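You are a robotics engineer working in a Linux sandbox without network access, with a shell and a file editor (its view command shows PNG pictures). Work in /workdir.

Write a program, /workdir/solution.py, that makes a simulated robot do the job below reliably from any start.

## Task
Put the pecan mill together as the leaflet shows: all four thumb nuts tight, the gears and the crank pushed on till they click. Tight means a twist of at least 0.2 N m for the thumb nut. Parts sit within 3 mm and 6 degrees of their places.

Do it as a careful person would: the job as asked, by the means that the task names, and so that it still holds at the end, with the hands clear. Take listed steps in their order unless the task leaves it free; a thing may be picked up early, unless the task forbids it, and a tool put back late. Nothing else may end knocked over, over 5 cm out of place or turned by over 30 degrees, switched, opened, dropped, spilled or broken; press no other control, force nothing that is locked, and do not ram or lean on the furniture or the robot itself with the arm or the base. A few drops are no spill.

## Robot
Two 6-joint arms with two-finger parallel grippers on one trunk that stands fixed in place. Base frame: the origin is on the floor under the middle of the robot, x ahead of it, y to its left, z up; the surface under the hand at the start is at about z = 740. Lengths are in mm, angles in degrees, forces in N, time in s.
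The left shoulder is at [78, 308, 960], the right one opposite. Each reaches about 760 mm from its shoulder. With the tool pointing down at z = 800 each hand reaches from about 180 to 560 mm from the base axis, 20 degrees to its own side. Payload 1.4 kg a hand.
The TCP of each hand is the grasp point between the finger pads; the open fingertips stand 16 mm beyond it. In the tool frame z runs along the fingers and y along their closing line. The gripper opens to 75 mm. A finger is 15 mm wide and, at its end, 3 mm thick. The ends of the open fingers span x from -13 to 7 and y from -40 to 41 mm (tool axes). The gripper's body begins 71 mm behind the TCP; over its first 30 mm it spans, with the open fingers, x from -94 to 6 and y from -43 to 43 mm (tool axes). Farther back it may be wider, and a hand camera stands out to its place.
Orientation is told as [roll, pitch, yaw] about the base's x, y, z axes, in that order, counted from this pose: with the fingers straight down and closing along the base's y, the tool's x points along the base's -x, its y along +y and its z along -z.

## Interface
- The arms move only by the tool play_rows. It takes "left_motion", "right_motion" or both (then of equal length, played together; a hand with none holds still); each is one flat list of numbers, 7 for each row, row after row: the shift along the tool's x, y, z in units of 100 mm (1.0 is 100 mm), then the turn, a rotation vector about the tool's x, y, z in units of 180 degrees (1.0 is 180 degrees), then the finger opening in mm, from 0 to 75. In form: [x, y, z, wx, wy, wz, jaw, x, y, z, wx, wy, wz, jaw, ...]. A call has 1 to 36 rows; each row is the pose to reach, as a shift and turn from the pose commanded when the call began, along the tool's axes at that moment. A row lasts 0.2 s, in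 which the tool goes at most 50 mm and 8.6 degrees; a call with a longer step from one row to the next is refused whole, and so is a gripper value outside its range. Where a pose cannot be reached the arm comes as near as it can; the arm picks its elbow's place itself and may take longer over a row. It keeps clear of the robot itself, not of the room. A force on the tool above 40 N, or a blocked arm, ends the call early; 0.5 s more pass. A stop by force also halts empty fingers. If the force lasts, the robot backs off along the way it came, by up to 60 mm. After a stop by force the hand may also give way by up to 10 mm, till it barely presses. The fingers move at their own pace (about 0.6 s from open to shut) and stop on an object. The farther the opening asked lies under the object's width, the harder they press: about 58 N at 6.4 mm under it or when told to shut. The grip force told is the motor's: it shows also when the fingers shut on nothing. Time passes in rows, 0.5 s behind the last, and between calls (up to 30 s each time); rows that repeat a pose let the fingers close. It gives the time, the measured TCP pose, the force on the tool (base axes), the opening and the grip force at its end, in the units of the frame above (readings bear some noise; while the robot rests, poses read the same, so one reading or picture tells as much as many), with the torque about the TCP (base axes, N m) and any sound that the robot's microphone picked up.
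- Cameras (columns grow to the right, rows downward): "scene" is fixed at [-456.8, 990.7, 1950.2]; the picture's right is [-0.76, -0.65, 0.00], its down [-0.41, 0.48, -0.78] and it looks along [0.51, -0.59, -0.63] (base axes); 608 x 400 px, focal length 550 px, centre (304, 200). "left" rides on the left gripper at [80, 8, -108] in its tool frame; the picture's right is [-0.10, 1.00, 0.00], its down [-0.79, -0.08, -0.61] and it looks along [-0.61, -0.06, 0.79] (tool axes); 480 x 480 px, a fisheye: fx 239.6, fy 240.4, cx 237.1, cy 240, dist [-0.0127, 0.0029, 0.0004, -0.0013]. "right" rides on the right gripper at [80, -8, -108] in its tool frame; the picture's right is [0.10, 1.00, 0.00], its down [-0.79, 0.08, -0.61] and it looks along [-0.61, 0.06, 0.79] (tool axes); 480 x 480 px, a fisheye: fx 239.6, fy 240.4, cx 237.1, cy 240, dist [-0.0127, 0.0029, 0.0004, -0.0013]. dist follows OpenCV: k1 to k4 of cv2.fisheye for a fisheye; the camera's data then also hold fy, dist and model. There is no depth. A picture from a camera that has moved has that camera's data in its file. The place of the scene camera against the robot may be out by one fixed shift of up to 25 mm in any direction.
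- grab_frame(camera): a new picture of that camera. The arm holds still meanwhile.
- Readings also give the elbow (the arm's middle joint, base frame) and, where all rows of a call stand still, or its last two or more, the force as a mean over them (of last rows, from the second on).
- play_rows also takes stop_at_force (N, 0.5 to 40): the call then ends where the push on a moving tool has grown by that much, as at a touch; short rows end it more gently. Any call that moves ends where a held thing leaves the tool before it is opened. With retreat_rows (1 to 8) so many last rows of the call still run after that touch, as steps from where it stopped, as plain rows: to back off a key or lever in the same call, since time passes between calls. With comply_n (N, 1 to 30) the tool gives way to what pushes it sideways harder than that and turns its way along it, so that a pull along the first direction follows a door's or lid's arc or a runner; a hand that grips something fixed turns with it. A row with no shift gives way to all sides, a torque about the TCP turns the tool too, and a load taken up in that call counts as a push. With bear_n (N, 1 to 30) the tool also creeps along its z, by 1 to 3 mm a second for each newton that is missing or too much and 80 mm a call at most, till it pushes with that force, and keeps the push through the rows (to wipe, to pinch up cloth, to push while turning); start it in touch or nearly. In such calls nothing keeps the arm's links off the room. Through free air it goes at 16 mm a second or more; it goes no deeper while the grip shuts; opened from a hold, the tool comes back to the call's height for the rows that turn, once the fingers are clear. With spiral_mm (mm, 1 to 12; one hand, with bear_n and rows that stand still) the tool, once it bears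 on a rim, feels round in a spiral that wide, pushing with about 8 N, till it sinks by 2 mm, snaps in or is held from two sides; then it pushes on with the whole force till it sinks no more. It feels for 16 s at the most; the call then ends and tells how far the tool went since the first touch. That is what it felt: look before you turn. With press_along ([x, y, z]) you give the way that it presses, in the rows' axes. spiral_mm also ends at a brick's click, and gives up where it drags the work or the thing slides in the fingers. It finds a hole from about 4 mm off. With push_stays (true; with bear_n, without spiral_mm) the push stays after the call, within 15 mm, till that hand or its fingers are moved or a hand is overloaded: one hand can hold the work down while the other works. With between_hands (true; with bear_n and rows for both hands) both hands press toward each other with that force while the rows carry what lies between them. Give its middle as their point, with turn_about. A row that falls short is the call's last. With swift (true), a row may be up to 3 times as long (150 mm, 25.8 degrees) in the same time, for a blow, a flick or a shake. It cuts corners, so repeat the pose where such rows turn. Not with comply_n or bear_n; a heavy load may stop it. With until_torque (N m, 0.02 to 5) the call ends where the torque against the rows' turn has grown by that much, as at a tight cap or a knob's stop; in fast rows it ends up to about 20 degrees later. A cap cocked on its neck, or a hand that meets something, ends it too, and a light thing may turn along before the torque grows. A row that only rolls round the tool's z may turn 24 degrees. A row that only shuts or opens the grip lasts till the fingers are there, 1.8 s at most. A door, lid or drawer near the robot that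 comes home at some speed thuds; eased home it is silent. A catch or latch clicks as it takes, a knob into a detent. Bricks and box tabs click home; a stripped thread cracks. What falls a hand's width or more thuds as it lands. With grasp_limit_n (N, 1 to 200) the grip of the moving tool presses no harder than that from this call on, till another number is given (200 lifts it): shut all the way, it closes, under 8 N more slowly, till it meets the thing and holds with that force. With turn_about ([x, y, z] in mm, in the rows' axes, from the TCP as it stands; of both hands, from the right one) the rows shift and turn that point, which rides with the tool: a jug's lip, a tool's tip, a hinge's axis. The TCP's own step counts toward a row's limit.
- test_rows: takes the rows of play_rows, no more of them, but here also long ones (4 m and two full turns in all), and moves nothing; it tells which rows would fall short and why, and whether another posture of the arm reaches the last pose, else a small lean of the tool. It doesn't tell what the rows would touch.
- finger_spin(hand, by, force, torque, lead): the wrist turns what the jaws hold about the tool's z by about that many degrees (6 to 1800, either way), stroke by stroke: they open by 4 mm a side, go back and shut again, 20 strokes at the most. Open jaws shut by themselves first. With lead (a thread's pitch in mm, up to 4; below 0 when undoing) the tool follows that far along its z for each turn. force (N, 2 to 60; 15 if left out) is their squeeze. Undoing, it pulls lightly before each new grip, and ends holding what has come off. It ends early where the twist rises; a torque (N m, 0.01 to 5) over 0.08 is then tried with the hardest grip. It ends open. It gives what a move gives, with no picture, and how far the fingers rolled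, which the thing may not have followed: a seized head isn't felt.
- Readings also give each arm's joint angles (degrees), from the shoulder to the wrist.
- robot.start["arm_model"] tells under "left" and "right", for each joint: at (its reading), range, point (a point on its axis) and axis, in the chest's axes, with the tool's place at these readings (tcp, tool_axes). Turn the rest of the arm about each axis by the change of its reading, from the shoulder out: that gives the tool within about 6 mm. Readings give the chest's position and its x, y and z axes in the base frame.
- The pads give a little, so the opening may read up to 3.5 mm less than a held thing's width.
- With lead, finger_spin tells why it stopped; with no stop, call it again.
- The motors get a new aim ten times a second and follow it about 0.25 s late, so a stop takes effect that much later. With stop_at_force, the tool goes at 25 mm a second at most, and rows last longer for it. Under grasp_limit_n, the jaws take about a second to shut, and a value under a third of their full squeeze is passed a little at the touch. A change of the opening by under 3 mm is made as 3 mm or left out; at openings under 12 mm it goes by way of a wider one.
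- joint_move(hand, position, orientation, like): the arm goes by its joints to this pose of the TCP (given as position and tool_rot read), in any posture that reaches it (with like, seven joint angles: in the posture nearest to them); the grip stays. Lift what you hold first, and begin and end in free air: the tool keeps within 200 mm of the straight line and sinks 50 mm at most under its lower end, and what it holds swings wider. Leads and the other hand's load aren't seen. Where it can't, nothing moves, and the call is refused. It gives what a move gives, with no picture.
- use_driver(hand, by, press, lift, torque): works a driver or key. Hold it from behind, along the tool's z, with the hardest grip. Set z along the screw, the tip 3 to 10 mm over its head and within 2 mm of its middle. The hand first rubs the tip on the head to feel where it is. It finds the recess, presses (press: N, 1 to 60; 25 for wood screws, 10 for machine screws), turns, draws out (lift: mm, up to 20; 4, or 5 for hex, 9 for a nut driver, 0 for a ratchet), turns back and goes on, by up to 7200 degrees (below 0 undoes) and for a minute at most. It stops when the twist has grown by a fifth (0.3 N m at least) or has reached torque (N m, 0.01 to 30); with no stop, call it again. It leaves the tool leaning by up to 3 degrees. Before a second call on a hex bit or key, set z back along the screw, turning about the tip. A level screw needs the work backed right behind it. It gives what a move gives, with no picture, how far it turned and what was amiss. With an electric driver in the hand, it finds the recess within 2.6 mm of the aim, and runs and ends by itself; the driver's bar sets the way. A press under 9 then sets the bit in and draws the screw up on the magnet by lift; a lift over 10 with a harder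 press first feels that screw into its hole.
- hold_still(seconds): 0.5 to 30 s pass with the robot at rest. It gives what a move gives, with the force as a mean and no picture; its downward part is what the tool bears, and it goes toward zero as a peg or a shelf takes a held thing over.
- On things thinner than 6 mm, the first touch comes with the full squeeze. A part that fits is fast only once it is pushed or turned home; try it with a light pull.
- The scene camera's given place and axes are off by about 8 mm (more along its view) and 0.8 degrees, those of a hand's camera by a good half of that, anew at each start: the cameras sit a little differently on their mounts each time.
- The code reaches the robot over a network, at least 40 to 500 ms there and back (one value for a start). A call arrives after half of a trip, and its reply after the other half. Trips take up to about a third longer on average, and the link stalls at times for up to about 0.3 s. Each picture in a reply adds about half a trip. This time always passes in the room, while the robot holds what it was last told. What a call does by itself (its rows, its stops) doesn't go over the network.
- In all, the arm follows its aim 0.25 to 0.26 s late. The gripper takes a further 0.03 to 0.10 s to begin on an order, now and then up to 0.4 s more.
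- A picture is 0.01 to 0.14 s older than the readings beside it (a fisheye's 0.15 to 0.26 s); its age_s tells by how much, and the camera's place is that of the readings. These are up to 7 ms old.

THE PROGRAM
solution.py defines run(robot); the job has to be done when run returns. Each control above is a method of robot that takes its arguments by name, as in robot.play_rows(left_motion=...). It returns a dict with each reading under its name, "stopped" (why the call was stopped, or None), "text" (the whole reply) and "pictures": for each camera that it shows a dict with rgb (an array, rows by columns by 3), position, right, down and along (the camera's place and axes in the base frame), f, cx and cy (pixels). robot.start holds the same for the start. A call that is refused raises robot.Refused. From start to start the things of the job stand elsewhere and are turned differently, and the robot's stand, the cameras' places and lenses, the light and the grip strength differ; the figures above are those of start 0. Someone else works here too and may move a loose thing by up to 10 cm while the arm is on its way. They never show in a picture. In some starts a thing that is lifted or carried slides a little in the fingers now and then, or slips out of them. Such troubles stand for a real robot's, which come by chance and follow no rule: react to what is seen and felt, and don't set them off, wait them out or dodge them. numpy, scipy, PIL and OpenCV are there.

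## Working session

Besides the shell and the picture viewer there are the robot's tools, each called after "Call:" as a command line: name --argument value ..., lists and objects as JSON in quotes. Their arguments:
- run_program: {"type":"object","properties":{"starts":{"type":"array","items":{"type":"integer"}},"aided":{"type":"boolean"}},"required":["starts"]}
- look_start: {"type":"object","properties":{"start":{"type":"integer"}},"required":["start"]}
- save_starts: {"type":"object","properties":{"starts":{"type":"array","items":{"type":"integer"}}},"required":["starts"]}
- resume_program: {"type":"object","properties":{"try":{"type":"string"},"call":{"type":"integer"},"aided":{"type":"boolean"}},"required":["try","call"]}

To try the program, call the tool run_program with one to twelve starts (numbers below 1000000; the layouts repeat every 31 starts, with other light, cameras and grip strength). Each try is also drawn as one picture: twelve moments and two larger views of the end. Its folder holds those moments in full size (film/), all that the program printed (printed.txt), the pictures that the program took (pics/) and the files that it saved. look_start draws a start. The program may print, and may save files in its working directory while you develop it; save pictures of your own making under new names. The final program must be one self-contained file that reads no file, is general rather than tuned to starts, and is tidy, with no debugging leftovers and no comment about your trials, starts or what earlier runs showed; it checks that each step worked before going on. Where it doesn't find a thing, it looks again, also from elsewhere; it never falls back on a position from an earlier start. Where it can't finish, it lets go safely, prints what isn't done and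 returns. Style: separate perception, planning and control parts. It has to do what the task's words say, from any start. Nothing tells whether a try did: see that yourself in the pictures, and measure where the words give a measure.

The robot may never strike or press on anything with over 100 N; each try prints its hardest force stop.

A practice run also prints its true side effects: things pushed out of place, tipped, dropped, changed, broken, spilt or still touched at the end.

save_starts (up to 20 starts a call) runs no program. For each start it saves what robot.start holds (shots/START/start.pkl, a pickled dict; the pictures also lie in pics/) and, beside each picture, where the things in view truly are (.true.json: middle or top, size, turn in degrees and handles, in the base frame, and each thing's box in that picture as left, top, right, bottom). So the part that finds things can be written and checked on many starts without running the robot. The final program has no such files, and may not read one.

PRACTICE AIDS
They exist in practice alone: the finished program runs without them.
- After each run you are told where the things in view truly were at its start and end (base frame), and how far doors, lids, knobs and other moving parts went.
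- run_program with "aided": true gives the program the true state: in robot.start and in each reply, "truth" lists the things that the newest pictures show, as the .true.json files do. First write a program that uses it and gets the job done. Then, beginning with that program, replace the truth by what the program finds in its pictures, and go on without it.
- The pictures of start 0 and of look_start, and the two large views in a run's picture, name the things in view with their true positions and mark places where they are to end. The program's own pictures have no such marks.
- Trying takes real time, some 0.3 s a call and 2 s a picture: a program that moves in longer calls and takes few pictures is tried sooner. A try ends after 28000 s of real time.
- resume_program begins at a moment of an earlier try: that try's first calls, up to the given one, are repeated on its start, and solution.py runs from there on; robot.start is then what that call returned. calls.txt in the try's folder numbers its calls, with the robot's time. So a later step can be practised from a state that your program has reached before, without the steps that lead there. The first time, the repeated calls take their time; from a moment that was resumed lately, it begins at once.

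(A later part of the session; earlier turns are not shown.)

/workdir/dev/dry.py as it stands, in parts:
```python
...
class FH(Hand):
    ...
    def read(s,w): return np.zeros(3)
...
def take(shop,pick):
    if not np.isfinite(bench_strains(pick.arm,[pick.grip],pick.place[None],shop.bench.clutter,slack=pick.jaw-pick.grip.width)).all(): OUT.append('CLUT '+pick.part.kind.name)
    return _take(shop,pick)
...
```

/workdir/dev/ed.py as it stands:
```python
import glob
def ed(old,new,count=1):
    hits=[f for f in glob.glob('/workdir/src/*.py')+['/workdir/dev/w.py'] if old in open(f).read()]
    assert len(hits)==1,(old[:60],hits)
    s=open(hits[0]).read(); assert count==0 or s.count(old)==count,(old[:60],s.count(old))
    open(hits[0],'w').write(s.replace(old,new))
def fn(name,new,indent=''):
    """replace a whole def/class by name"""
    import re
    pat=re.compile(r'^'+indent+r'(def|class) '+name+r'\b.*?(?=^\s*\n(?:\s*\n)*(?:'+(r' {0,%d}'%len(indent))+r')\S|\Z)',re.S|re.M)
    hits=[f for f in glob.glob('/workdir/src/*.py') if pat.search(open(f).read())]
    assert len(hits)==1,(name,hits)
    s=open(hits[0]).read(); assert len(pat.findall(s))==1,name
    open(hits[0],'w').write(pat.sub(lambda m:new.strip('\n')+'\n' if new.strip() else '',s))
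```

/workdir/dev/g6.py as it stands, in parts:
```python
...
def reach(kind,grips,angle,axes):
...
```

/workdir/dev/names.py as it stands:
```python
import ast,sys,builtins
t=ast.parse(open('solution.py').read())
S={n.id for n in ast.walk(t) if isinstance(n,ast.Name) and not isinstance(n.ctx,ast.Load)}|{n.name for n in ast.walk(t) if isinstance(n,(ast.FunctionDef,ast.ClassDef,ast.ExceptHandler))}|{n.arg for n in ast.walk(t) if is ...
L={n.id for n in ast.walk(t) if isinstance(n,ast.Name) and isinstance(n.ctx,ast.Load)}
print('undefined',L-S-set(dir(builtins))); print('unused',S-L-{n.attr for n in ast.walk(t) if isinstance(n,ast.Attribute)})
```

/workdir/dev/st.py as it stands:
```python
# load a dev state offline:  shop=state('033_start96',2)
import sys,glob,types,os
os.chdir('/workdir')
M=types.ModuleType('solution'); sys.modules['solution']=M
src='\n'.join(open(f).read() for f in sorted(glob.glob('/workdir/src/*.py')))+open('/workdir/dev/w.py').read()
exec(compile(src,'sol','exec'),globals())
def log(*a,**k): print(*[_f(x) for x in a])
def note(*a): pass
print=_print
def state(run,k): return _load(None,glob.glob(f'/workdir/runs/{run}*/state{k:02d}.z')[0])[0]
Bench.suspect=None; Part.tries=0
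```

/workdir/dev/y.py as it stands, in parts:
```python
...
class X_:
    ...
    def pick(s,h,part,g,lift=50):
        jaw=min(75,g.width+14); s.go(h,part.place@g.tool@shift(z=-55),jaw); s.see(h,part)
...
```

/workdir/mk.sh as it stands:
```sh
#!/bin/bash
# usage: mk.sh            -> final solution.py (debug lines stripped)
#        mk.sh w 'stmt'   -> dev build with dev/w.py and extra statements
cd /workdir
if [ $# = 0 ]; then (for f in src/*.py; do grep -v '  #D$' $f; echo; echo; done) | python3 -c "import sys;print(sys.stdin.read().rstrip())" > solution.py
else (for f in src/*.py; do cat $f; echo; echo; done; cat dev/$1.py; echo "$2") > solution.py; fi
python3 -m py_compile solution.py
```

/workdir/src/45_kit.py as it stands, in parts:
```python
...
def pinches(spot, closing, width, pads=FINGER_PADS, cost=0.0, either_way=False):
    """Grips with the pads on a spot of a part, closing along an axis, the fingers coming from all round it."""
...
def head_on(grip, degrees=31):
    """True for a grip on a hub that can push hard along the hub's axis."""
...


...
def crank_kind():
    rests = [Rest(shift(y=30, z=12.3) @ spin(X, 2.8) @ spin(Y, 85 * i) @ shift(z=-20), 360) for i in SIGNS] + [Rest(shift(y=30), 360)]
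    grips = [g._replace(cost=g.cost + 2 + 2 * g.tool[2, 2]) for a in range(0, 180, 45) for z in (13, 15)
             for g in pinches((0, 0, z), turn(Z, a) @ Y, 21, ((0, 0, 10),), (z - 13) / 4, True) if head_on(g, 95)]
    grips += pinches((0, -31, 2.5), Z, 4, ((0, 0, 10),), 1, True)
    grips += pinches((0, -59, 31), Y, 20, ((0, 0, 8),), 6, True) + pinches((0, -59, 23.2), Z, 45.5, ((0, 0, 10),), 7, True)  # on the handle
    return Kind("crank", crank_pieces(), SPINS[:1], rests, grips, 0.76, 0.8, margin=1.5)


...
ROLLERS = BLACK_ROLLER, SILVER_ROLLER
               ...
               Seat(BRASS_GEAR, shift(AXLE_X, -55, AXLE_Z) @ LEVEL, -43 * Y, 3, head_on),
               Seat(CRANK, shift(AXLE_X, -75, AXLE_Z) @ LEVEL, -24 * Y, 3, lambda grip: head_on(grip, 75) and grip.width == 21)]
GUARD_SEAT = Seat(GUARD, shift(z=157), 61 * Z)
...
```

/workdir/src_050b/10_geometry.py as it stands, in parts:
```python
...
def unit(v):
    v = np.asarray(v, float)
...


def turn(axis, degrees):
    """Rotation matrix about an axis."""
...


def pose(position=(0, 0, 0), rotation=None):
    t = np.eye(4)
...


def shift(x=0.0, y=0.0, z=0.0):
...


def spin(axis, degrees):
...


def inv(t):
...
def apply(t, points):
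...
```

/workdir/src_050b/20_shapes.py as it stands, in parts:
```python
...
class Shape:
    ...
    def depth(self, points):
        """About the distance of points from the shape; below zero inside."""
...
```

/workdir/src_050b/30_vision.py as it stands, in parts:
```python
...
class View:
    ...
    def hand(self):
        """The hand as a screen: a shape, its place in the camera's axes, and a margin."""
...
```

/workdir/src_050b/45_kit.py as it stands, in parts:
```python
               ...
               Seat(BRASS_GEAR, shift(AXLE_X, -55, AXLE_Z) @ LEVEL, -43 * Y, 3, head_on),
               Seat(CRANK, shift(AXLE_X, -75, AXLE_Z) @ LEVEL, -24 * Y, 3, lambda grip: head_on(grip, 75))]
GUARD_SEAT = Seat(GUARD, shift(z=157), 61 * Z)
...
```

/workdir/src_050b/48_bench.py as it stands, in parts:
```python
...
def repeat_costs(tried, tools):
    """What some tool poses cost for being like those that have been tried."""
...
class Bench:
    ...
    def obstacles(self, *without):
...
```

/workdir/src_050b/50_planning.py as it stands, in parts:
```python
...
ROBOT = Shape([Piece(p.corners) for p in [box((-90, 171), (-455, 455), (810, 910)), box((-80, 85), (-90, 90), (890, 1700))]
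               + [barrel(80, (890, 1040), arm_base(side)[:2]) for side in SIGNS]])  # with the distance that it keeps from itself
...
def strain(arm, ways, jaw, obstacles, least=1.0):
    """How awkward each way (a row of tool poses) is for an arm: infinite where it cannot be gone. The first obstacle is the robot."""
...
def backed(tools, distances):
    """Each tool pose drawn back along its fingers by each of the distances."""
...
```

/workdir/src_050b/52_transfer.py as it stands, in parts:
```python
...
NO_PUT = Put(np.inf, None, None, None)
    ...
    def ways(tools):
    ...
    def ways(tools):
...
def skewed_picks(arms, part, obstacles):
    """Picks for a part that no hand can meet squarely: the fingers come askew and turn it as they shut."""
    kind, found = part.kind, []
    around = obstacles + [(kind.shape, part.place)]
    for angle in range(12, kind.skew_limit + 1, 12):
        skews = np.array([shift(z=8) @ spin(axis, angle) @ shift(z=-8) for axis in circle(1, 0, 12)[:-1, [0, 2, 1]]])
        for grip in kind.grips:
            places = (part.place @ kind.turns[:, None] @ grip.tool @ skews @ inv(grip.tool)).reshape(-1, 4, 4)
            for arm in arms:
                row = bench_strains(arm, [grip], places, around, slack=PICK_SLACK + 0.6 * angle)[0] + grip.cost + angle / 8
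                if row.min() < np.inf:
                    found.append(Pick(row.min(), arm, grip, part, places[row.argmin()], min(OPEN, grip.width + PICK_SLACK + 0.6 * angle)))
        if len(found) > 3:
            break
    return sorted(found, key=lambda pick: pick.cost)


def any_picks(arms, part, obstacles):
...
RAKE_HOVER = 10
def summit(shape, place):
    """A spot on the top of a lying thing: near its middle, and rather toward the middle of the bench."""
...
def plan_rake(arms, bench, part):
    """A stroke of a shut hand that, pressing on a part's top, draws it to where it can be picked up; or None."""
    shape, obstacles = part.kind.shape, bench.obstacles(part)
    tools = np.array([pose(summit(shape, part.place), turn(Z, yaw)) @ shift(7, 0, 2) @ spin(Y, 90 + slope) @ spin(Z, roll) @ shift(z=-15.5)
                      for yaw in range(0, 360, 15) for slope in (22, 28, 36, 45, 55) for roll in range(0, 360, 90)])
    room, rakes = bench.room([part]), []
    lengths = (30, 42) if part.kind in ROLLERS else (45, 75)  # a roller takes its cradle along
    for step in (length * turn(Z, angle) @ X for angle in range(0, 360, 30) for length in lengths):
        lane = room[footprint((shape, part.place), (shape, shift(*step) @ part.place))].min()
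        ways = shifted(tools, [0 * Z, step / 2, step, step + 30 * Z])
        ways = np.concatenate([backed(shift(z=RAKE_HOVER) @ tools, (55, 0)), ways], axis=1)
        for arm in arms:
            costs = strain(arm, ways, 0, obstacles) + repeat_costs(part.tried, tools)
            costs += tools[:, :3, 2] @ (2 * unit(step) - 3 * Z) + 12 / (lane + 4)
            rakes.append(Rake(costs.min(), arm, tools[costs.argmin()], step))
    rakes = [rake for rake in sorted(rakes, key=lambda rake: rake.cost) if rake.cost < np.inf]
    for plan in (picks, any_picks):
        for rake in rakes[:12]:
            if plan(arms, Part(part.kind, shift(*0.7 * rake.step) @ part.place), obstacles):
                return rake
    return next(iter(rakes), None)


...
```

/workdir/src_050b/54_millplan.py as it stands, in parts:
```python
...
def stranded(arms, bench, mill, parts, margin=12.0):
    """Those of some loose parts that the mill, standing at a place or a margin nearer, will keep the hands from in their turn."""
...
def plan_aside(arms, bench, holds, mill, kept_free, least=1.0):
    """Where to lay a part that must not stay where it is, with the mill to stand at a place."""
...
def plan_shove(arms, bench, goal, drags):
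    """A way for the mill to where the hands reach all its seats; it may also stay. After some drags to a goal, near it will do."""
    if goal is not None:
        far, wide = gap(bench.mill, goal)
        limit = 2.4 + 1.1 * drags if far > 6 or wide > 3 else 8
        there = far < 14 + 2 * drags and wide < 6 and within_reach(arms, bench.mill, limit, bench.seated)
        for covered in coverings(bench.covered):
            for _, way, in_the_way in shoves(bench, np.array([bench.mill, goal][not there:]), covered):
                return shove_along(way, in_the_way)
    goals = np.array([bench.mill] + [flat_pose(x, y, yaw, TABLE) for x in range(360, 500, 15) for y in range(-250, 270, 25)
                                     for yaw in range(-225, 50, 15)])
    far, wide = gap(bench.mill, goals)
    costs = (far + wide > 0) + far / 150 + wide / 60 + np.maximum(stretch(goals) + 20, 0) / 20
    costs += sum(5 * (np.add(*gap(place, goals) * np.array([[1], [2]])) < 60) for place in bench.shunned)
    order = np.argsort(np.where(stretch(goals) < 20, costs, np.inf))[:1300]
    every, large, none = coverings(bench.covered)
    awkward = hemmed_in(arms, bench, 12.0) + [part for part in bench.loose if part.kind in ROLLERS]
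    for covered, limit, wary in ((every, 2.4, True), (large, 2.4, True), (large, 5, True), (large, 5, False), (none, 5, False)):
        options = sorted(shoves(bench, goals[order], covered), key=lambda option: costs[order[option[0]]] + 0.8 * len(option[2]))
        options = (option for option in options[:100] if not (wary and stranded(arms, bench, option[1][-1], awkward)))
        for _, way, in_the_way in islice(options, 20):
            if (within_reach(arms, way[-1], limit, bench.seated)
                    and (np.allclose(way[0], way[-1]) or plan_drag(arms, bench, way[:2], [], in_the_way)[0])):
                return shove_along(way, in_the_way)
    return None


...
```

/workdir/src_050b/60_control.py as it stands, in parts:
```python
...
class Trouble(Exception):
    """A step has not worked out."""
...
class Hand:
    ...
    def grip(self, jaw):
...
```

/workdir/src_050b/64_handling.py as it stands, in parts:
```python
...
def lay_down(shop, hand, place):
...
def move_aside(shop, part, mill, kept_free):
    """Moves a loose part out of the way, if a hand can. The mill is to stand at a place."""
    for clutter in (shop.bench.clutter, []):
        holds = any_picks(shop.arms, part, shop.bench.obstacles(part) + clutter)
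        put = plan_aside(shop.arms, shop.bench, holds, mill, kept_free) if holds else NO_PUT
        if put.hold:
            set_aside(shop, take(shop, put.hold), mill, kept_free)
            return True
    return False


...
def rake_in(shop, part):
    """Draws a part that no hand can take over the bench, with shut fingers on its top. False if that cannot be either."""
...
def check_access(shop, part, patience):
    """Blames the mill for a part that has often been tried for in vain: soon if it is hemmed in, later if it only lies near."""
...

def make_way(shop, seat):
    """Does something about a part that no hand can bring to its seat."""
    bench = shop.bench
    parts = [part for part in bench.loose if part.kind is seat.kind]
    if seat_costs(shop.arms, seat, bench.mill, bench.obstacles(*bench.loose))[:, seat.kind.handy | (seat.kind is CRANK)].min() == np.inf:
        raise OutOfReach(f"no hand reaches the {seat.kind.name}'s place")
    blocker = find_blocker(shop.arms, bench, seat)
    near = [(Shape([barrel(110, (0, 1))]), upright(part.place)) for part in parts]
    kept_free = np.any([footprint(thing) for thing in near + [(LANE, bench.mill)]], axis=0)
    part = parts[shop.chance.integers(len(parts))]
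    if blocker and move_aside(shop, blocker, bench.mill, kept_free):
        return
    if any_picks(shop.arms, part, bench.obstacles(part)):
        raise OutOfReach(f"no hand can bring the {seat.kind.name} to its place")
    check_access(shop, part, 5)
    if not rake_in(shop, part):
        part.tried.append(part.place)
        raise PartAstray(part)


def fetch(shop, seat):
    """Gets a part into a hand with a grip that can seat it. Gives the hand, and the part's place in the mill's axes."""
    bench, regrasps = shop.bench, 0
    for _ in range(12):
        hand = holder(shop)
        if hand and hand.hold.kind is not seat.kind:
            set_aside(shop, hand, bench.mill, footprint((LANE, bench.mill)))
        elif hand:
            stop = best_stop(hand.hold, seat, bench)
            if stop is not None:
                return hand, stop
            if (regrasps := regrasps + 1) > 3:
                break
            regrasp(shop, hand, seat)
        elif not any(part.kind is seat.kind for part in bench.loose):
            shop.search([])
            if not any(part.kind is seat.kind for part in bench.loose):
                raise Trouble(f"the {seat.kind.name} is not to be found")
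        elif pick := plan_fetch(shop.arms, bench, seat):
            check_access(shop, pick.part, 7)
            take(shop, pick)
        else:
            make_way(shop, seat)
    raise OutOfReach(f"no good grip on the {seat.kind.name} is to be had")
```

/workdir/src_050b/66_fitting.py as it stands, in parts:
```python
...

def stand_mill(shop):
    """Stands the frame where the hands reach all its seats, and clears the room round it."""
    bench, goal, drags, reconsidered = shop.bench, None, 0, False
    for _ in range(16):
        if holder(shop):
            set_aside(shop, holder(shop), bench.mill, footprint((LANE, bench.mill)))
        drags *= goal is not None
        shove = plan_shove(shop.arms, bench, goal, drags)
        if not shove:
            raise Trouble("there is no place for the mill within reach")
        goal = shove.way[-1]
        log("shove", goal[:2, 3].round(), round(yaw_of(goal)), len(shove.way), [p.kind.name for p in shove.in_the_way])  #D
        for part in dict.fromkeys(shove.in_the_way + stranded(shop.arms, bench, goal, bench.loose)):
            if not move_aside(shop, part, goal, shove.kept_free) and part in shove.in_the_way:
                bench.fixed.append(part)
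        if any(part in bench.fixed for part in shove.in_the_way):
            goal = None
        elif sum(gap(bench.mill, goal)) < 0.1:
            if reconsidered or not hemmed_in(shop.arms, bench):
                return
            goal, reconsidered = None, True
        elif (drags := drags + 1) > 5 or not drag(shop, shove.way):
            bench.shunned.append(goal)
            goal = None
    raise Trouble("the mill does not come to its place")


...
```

```bash
cd /workdir; export OMP_NUM_THREADS=1; python3 - <<'E'
exec(open('/workdir/dev/ed.py').read())
ed(" + pinches((0, -59, 23.2), Z, 45.5, ((0, 0, 10),), 7, True)  # on the handle","  # on the handle")
ed("lambda grip: head_on(grip, 75) and grip.width == 21)]","lambda grip: head_on(grip, 75))]")
fn('summit','''
def summits(shape, place):
    """Spots on the top of a lying thing: first those on its crest, near its middle, and rather toward the middle of the bench."""
    offsets = np.mgrid[-60:61:2, -60:61:2, 0:1].reshape(3, -1).T
    spots = np.r_[apply(place, shape.centre)[:2], apply(place, shape.corners)[:, 2].max()] + offsets
    depths = shape.depth(apply(inv(place), spots - 4 * Z))
    order = np.argsort(np.linalg.norm(offsets, axis=1) + 0.8 * np.linalg.norm(spots[:, :2] - (420, 0), axis=1) + 5 * depths)
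    spots = spots[order[depths[order] <= max(0, depths.min())]]
    while len(spots):
        yield spots[0]
        spots = spots[np.linalg.norm(spots - spots[0], axis=1) > 12]
''')
ed("""    tools = np.array([pose(summit(shape, part.place), turn(Z, yaw)) @ shift(7, 0, 2) @ spin(Y, 90 + slope) @ spin(Z, roll) @ shift(z=-15.5)
                      for yaw in range(0, 360, 15) for slope in (22, 28, 36, 45, 55) for roll in range(0, 360, 90)])
    room, rakes = bench.room([part]), []
""","""    leans = np.array([spin(Z, yaw) @ shift(7, 0, 2) @ spin(Y, 90 + slope) @ spin(Z, roll) @ shift(z=-15.5)
                      for yaw in range(0, 360, 15) for slope in (22, 28, 36, 45, 55) for roll in range(0, 360, 90)])
    tools = np.concatenate([shift(*spot) @ leans for spot in islice(summits(shape, part.place), 5)])
    ranks = np.arange(len(tools)) // len(leans)
    usable = [np.isfinite(strain(arm, backed(shift(z=RAKE_HOVER) @ tools, (55, 0)), 0, obstacles)) for arm in arms]
    room, rakes = bench.room([part]), []
""")
ed("""        for arm in arms:
            costs = strain(arm, ways, 0, obstacles) + repeat_costs(part.tried, tools)
            costs += tools[:, :3, 2] @ (2 * unit(step) - 3 * Z) + 12 / (lane + 4)
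""","""        for arm, some in zip(arms, usable):
            costs = ranks + repeat_costs(part.tried, tools) + tools[:, :3, 2] @ (2 * unit(step) - 3 * Z) + 12 / (lane + 4)
            costs[~some] = np.inf
            costs[some] += strain(arm, ways[some], 0, obstacles) if some.any() else 0
""")
fn('hemmed_in','''
def pickable(arms, bench, parts):
    """Those of some loose parts that the hands would reach with the mill and the other parts away."""
    return [part for part in parts if any_picks(arms, part, [(ROBOT, np.eye(4))] + bench.cradles)]


def hemmed_in(arms, bench, margin=0.0):
    """The loose parts that the hands would reach, but for the mill."""
    return pickable(arms, bench, stranded(arms, bench, bench.mill, bench.loose, margin))
''')
ed("""    awkward = hemmed_in(arms, bench, 12.0) + [part for part in bench.loose if part.kind in ROLLERS]
""","""    awkward = hemmed_in(arms, bench, 12.0) + [part for part in bench.loose if part.kind in ROLLERS]
    awkward += pickable(arms, bench, [part for part in bench.loose if part in bench.fixed and part not in awkward])
""")
fn('set_aside','''
def set_aside(shop, hand, mill, kept_free, planned=NO_PUT):
    """Lays a held part down where it is out of the way; for want of a better place, at one that was planned before it was taken."""
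    put = plan_aside(shop.arms, shop.bench, [hand.hold], mill, kept_free, -1.0)
    if not (put.hold or planned.hold):
        raise Trouble(f"there is no room for the {hand.hold.kind.name}")
    lay_down(shop, hand, (put if put.hold else planned).place)
''')
ed("set_aside(shop, take(shop, put.hold), mill, kept_free)","set_aside(shop, take(shop, put.hold), mill, kept_free, put)")
ed('''def stand_mill(shop):
''','''def clear_round(shop, shove):
    """Moves aside the parts that the mill would keep the hands from, and those in its way. Gives the ones that stay."""
    goal = shove.way[-1]
    parts = list(dict.fromkeys(stranded(shop.arms, shop.bench, goal, shop.bench.loose) + shove.in_the_way))
    for _ in range(2):  # one part may have been in the way of another
        parts = [part for part in parts if not move_aside(shop, part, goal, shove.kept_free)]
    return parts


def stand_mill(shop):
''')
ed("""        for part in dict.fromkeys(shove.in_the_way + stranded(shop.arms, bench, goal, bench.loose)):
            if not move_aside(shop, part, goal, shove.kept_free) and part in shove.in_the_way:
                bench.fixed.append(part)
        if any(part in bench.fixed for part in shove.in_the_way):
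            goal = None
""","""        staying = [part for part in clear_round(shop, shove) if part not in bench.fixed]
        beyond = [part for part in staying if part.kind not in ROLLERS and not any_picks(shop.arms, part, bench.obstacles(part))]
        if beyond and rakes < 4 and any(rake_in(shop, part) for part in beyond):
            rakes += 1
        elif staying:
            bench.fixed += staying
            goal = None
""")
ed("""    bench, goal, drags, reconsidered = shop.bench, None, 0, False
    for _ in range(16):
""","""    bench, goal, drags, rakes, reconsidered = shop.bench, None, 0, 0, False
    for _ in range(24):
""")
E
sed -n '/^def stand_mill/,/^HOPS/p' src/66_fitting.py; ./mk.sh; python3 dev/names.py; (timeout 280 python3 dev/q250.py > data/q250.txt 2>&1 &); time J=1 timeout 280 python3 dev/dry.py 250; cat data/q250.txt; head -14 data/dry250.txt; tail -12 data/dry250.txt
```

```text
def stand_mill(shop):
    """Stands the frame where the hands reach all its seats, and clears the room round it."""
    bench, goal, drags, rakes, reconsidered = shop.bench, None, 0, 0, False
    for _ in range(24):
        if holder(shop):
            set_aside(shop, holder(shop), bench.mill, footprint((LANE, bench.mill)))
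        drags *= goal is not None
        shove = plan_shove(shop.arms, bench, goal, drags)
        if not shove:
            raise Trouble("there is no place for the mill within reach")
        goal = shove.way[-1]
        log("shove", goal[:2, 3].round(), round(yaw_of(goal)), len(shove.way), [p.kind.name for p in shove.in_the_way])  #D
        staying = [part for part in clear_round(shop, shove) if part not in bench.fixed]
        beyond = [part for part in staying if part.kind not in ROLLERS and not any_picks(shop.arms, part, bench.obstacles(part))]
        if beyond and rakes < 4 and any(rake_in(shop, part) for part in beyond):
            rakes += 1
        elif staying:
            bench.fixed += staying
            goal = None
        elif sum(gap(bench.mill, goal)) < 0.1:
            if reconsidered or not hemmed_in(shop.arms, bench):
                return
            goal, reconsidered = None, True
        elif (drags := drags + 1) > 5 or not drag(shop, shove.way):
            bench.shunned.append(goal)
            goal = None
    raise Trouble("the mill does not come to its place")


HOPS = (0, 3, -3, 6, 0, -6)  # mm toward the camera, which tells a held part's distance the least
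undefined set()
unused {None, '_'}
250  [ 376. -107.] -16 take 23 meet 1 drag 1 rake 1 t87 []
Traceback (most recent call last):
  File "/workdir/dev/q250.py", line 12, in <module>
    print(c0.round(2), apply(c0,CRANK.shape.centre), summit(CRANK.shape,c0))
                                                     ^^^^^^
NameError: name 'summit' is not defined
shove [375 -100] -15 10 [hopper]
take hopper [324 -180 740] 1 cost
lay hopper [628 96 740]
drag -1
shove [376 -107] -16 2 []
take catch box [323 224 740] 1 cost
lay catch box [364 108 740]
take catch box [364 108 740] -1 cost
insert catch box
take white bearing [200 467 741] 1 cost
lay white bearing [304 252 740]
take white bearing [304 252 740] 1 cost
insert white bearing
rake white bearing [166 321 740]
take black gear [227 -334 740] -1 cost
insert black gear
take brass gear [326 -340 740] -1 cost
insert brass gear
take crank [150 92 751] -1 cost
lay crank [233 98 751]
take crank [233 98 751] -1 cost
insert crank
take finger guard [290 -458 740] -1 cost
insert finger guard
take hopper lid [468 -442 740] -1 cost
insert hopper lidreal	1m30.497s
user	1m29.201s
sys	0m0.454s
```

```bash
cd /workdir; export OMP_NUM_THREADS=1; python3 - <<'E'
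exec(open('/workdir/dev/ed.py').read())
ed("""        staying = [part for part in clear_round(shop, shove) if part not in bench.fixed]
        beyond = [part for part in staying if part.kind not in ROLLERS and not any_picks(shop.arms, part, bench.obstacles(part))]
        if beyond and rakes < 4 and any(rake_in(shop, part) for part in beyond):
            rakes += 1
        elif staying:
            bench.fixed += staying
            goal = None
""","""        staying = clear_round(shop, shove)
        beyond = [part for part in staying if part.kind not in ROLLERS and not pickable(shop.arms, bench, [part])]
        if rakes < 4 and any(rake_in(shop, part) for part in beyond):
            rakes += 1
        elif any(part not in bench.fixed for part in staying):
            bench.fixed += staying
            goal = None
""")
ed("""            check_access(shop, pick.part, 7)
            take(shop, pick)
""","""            check_access(shop, pick.part, 7)
            if not (is_elusive(shop, pick.part) and rake_in(shop, pick.part)):
                take(shop, pick)
""")
ed('''def make_way(shop, seat):
''','''def is_elusive(shop, part):
    """True at every other vain try for a part that the hands barely reach. A roller is not meant, which takes its cradle along."""
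    return part.strikes in (2, 4, 6) and part.kind not in ROLLERS and len(any_picks(shop.arms, part, shop.bench.obstacles(part))) < 4


def make_way(shop, seat):
''')
E
./mk.sh; python3 dev/names.py; grep -c "^rake" data/dry*.txt | grep -v ":0" | tr '\n' ' '; mkdir -p data/old; cp data/dry*.txt data/old/; ls data/full*.pkl | tr '\n' ' '; sed -i 's/, summit(CRANK.shape,c0))/, list(summits(CRANK.shape,c0)))/' dev/q250.py; (timeout 200 python3 dev/q250.py > data/q250.txt 2>&1 &); J=1 timeout 200 python3 dev/dry.py 226; head -16 data/dry226.txt; sleep 20; cat data/q250.txt
```

```text
undefined set()
unused {None, '_'}
data/dry170.txt:1 data/dry177.txt:2 data/dry188.txt:3 data/dry194.txt:1 data/dry201.txt:1 data/dry250.txt:1 data/dry64.txt:3 data/dry77.txt:1 data/dry84.txt:2 data/full226.pkl data/full250.pkl data/full64.pkl data/full65.pkl data/full66.pkl data/full67.pkl data/full68.pkl data/full69.pkl data/full70.pkl data/full71.pkl data/full72.pkl data/full73.pkl data/full74.pkl data/full75.pkl data/full76.pkl data/full77.pkl data/full78.pkl data/full79.pkl data/full80.pkl data/full81.pkl data/full82.pkl data/full83.pkl data/full84.pkl data/full85.pkl data/full86.pkl data/full87.pkl data/full88.pkl data/full89.pkl data/full90.pkl data/full91.pkl data/full92.pkl data/full93.pkl data/full94.pkl 226  [433. 156.] -15 take 23 meet 4 drag 1 rake 0 t49 []
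shove [435 150] -15 11 [catch box white bearing white bearing thumb nut]
take thumb nut [687 154 740] 1 cost
lay thumb nut [628 168 740]
take catch box [417 187 740] 1 cost
lay catch box [616 372 740]
take white bearing [397 82 740] 1 cost
lay white bearing [364 -132 740]
take white bearing [531 168 740] 1 cost
lay white bearing [544 240 740]
take thumb nut [395 -16 740] 1 cost
lay thumb nut [388 -72 740]
drag 1
shove [433 156] -15 2 []
take catch box [616 372 740] 1 cost
insert catch box
take white bearing [364 -132 740] 1 cost
[[ -0.1  -0.2   1.  150.4]
 [  0.1  -1.   -0.2  92.2]
 [  1.    0.1   0.1 750.5]
 [  0.    0.    0.    1. ]] [180.1 114.7 751.1] [array([162.1,  90.7, 762.5]), array([202.1, 136.7, 762.5]), array([190.1, 138.7, 762.5]), array([150.1,  88.7, 762.5])]
0 none 0 picks 1 rake (np.float64(3.4), -1, array([45.,  0.,  0.]), array([-0.8,  0.5, -0.4]), array([168.,  87., 770.])) 0.0 0.9
0 start 0 picks 0 rake (np.float64(5.9), 1, array([75.,  0.,  0.]), array([-0.3, -0.6, -0.7]), array([204., 140., 775.])) 0.3 2.7
0 goal 0 picks 0 rake (np.float64(5.2), 1, array([38., 65.,  0.]), array([-0.3, -0.6, -0.7]), array([204., 140., 775.])) 0.3 2.4
0 goal 1 picks 0 rake (np.float64(5.2), 1, array([38., 65.,  0.]), array([-0.3, -0.6, -0.7]), array([204., 140., 775.])) 0.4 2.9
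0 goal-8 1 picks 0 rake (np.float64(5.2), 1, array([38., 65.,  0.]), array([-0.3, -0.6, -0.7]), array([204., 140., 775.])) 0.3 3.0
16 none 0 picks 4 rake (np.float64(3.3), -1, array([ 39., -23.,   0.]), array([-0.8,  0.4, -0.5]), array([180.,  93., 772.])) 0.3 0.9
16 start 0 picks 0 rake (np.float64(5.7), 1, array([75.,  0.,  0.]), array([-0.5, -0.5, -0.7]), array([197., 154., 775.])) 0.3 2.8
16 goal 0 picks 0 rake (np.float64(5.3), 1, array([39., 22.,  0.]), array([-0.5, -0.5, -0.7]), array([197., 154., 775.])) 0.3 2.9
16 goal 1 picks 0 rake (np.float64(5.3), 1, array([39., 22.,  0.]), array([-0.5, -0.5, -0.7]), array([197., 154., 775.])) 0.3 3.3
16 goal-8 1 picks 0 rake (np.float64(5.3), 1, array([39., 22.,  0.]), array([-0.5, -0.5, -0.7]), array([197., 154., 775.])) 0.3 3.4
```

```bash
cd /workdir; export OMP_NUM_THREADS=1; J=2 timeout 500 python3 dev/dry.py 188 177 64 170 194 201 84 77 174 179 181 184; for n in 188 177 64 170 194 201 84 77 174 179 181 184; do echo "$n old: take $(grep -c ^take data/old/dry$n.txt) rake $(grep -c ^rake data/old/dry$n.txt) drag $(grep -c ^drag data/old/dry$n.txt) $(grep ^shove data/old/dry$n.txt | tail -1)"; done
```

```text
177  [451. 253.] -2 take 23 meet 4 drag 1 rake 2 t100 []
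188  [ 376. -107.] -16 take 23 meet 1 drag 1 rake 1 t101 []
170  [415. 133.] 1 take 22 meet 3 drag 2 rake 1 t51 []
64  [ 373. -104.] -16 take 23 meet 1 drag 1 rake 1 t93 []
201  [403. 176.] 1 take 22 meet 4 drag 2 rake 1 t51 []
194  [463. 251.] 16 take 29 meet 2 drag 1 rake 0 t136 []
84  [446. 202.] -17 take 21 meet 5 drag 1 rake 2 t92 ['LACK thumb nut', 'CLUT white bearing']
77  [ 419. -103.] -165 take 24 meet 3 drag 1 rake 1 t68 []
174  [428. 202.] -13 take 23 meet 4 drag 1 rake 0 t44 []
179  [413. 175.] -16 take 21 meet 4 drag 1 rake 0 t51 []
181  [414. 130.] 179 take 22 meet 3 drag 1 rake 0 t58 []
188 old: take 20 rake 3 drag 1 shove [360 104] 17 2 []
177 old: take 23 rake 2 drag 1 shove [452 255] 2 2 []
64 old: take 20 rake 3 drag 1 shove [359 101] 18 2 []
170 old: take 21 rake 1 drag 2 shove [421 125] 2 2 []
194 old: take 28 rake 1 drag 1 shove [461 255] 15 2 []
201 old: take 22 rake 1 drag 2 shove [402 184] 4 2 []
84 old: take 21 rake 2 drag 1 shove [447 205] -18 2 []
77 old: take 24 rake 1 drag 1 shove [424 -98] -164 2 []
174 old: take 23 rake 0 drag 1 shove [431 200] -14 2 []
179 old: take 20 rake 0 drag 1 shove [417 178] -17 2 []
181 old: take 22 rake 0 drag 1 shove [415 127] 179 2 []
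184 old: take 21 rake 0 drag 1 shove [467 176] -121 2 []
```

```bash
cd /workdir; ./mk.sh; python3 dev/names.py; awk '{ if (length>m) m=length } END {print m}' solution.py; grep -n "#D\|DEV\|dev_\| log(\|note(" solution.py | head; cp -r src src_051; cp solution.py dev/solution_051.py; wc -l solution.py
```

```text
undefined set()
unused {None, '_'}
146
3481 solution.py
```

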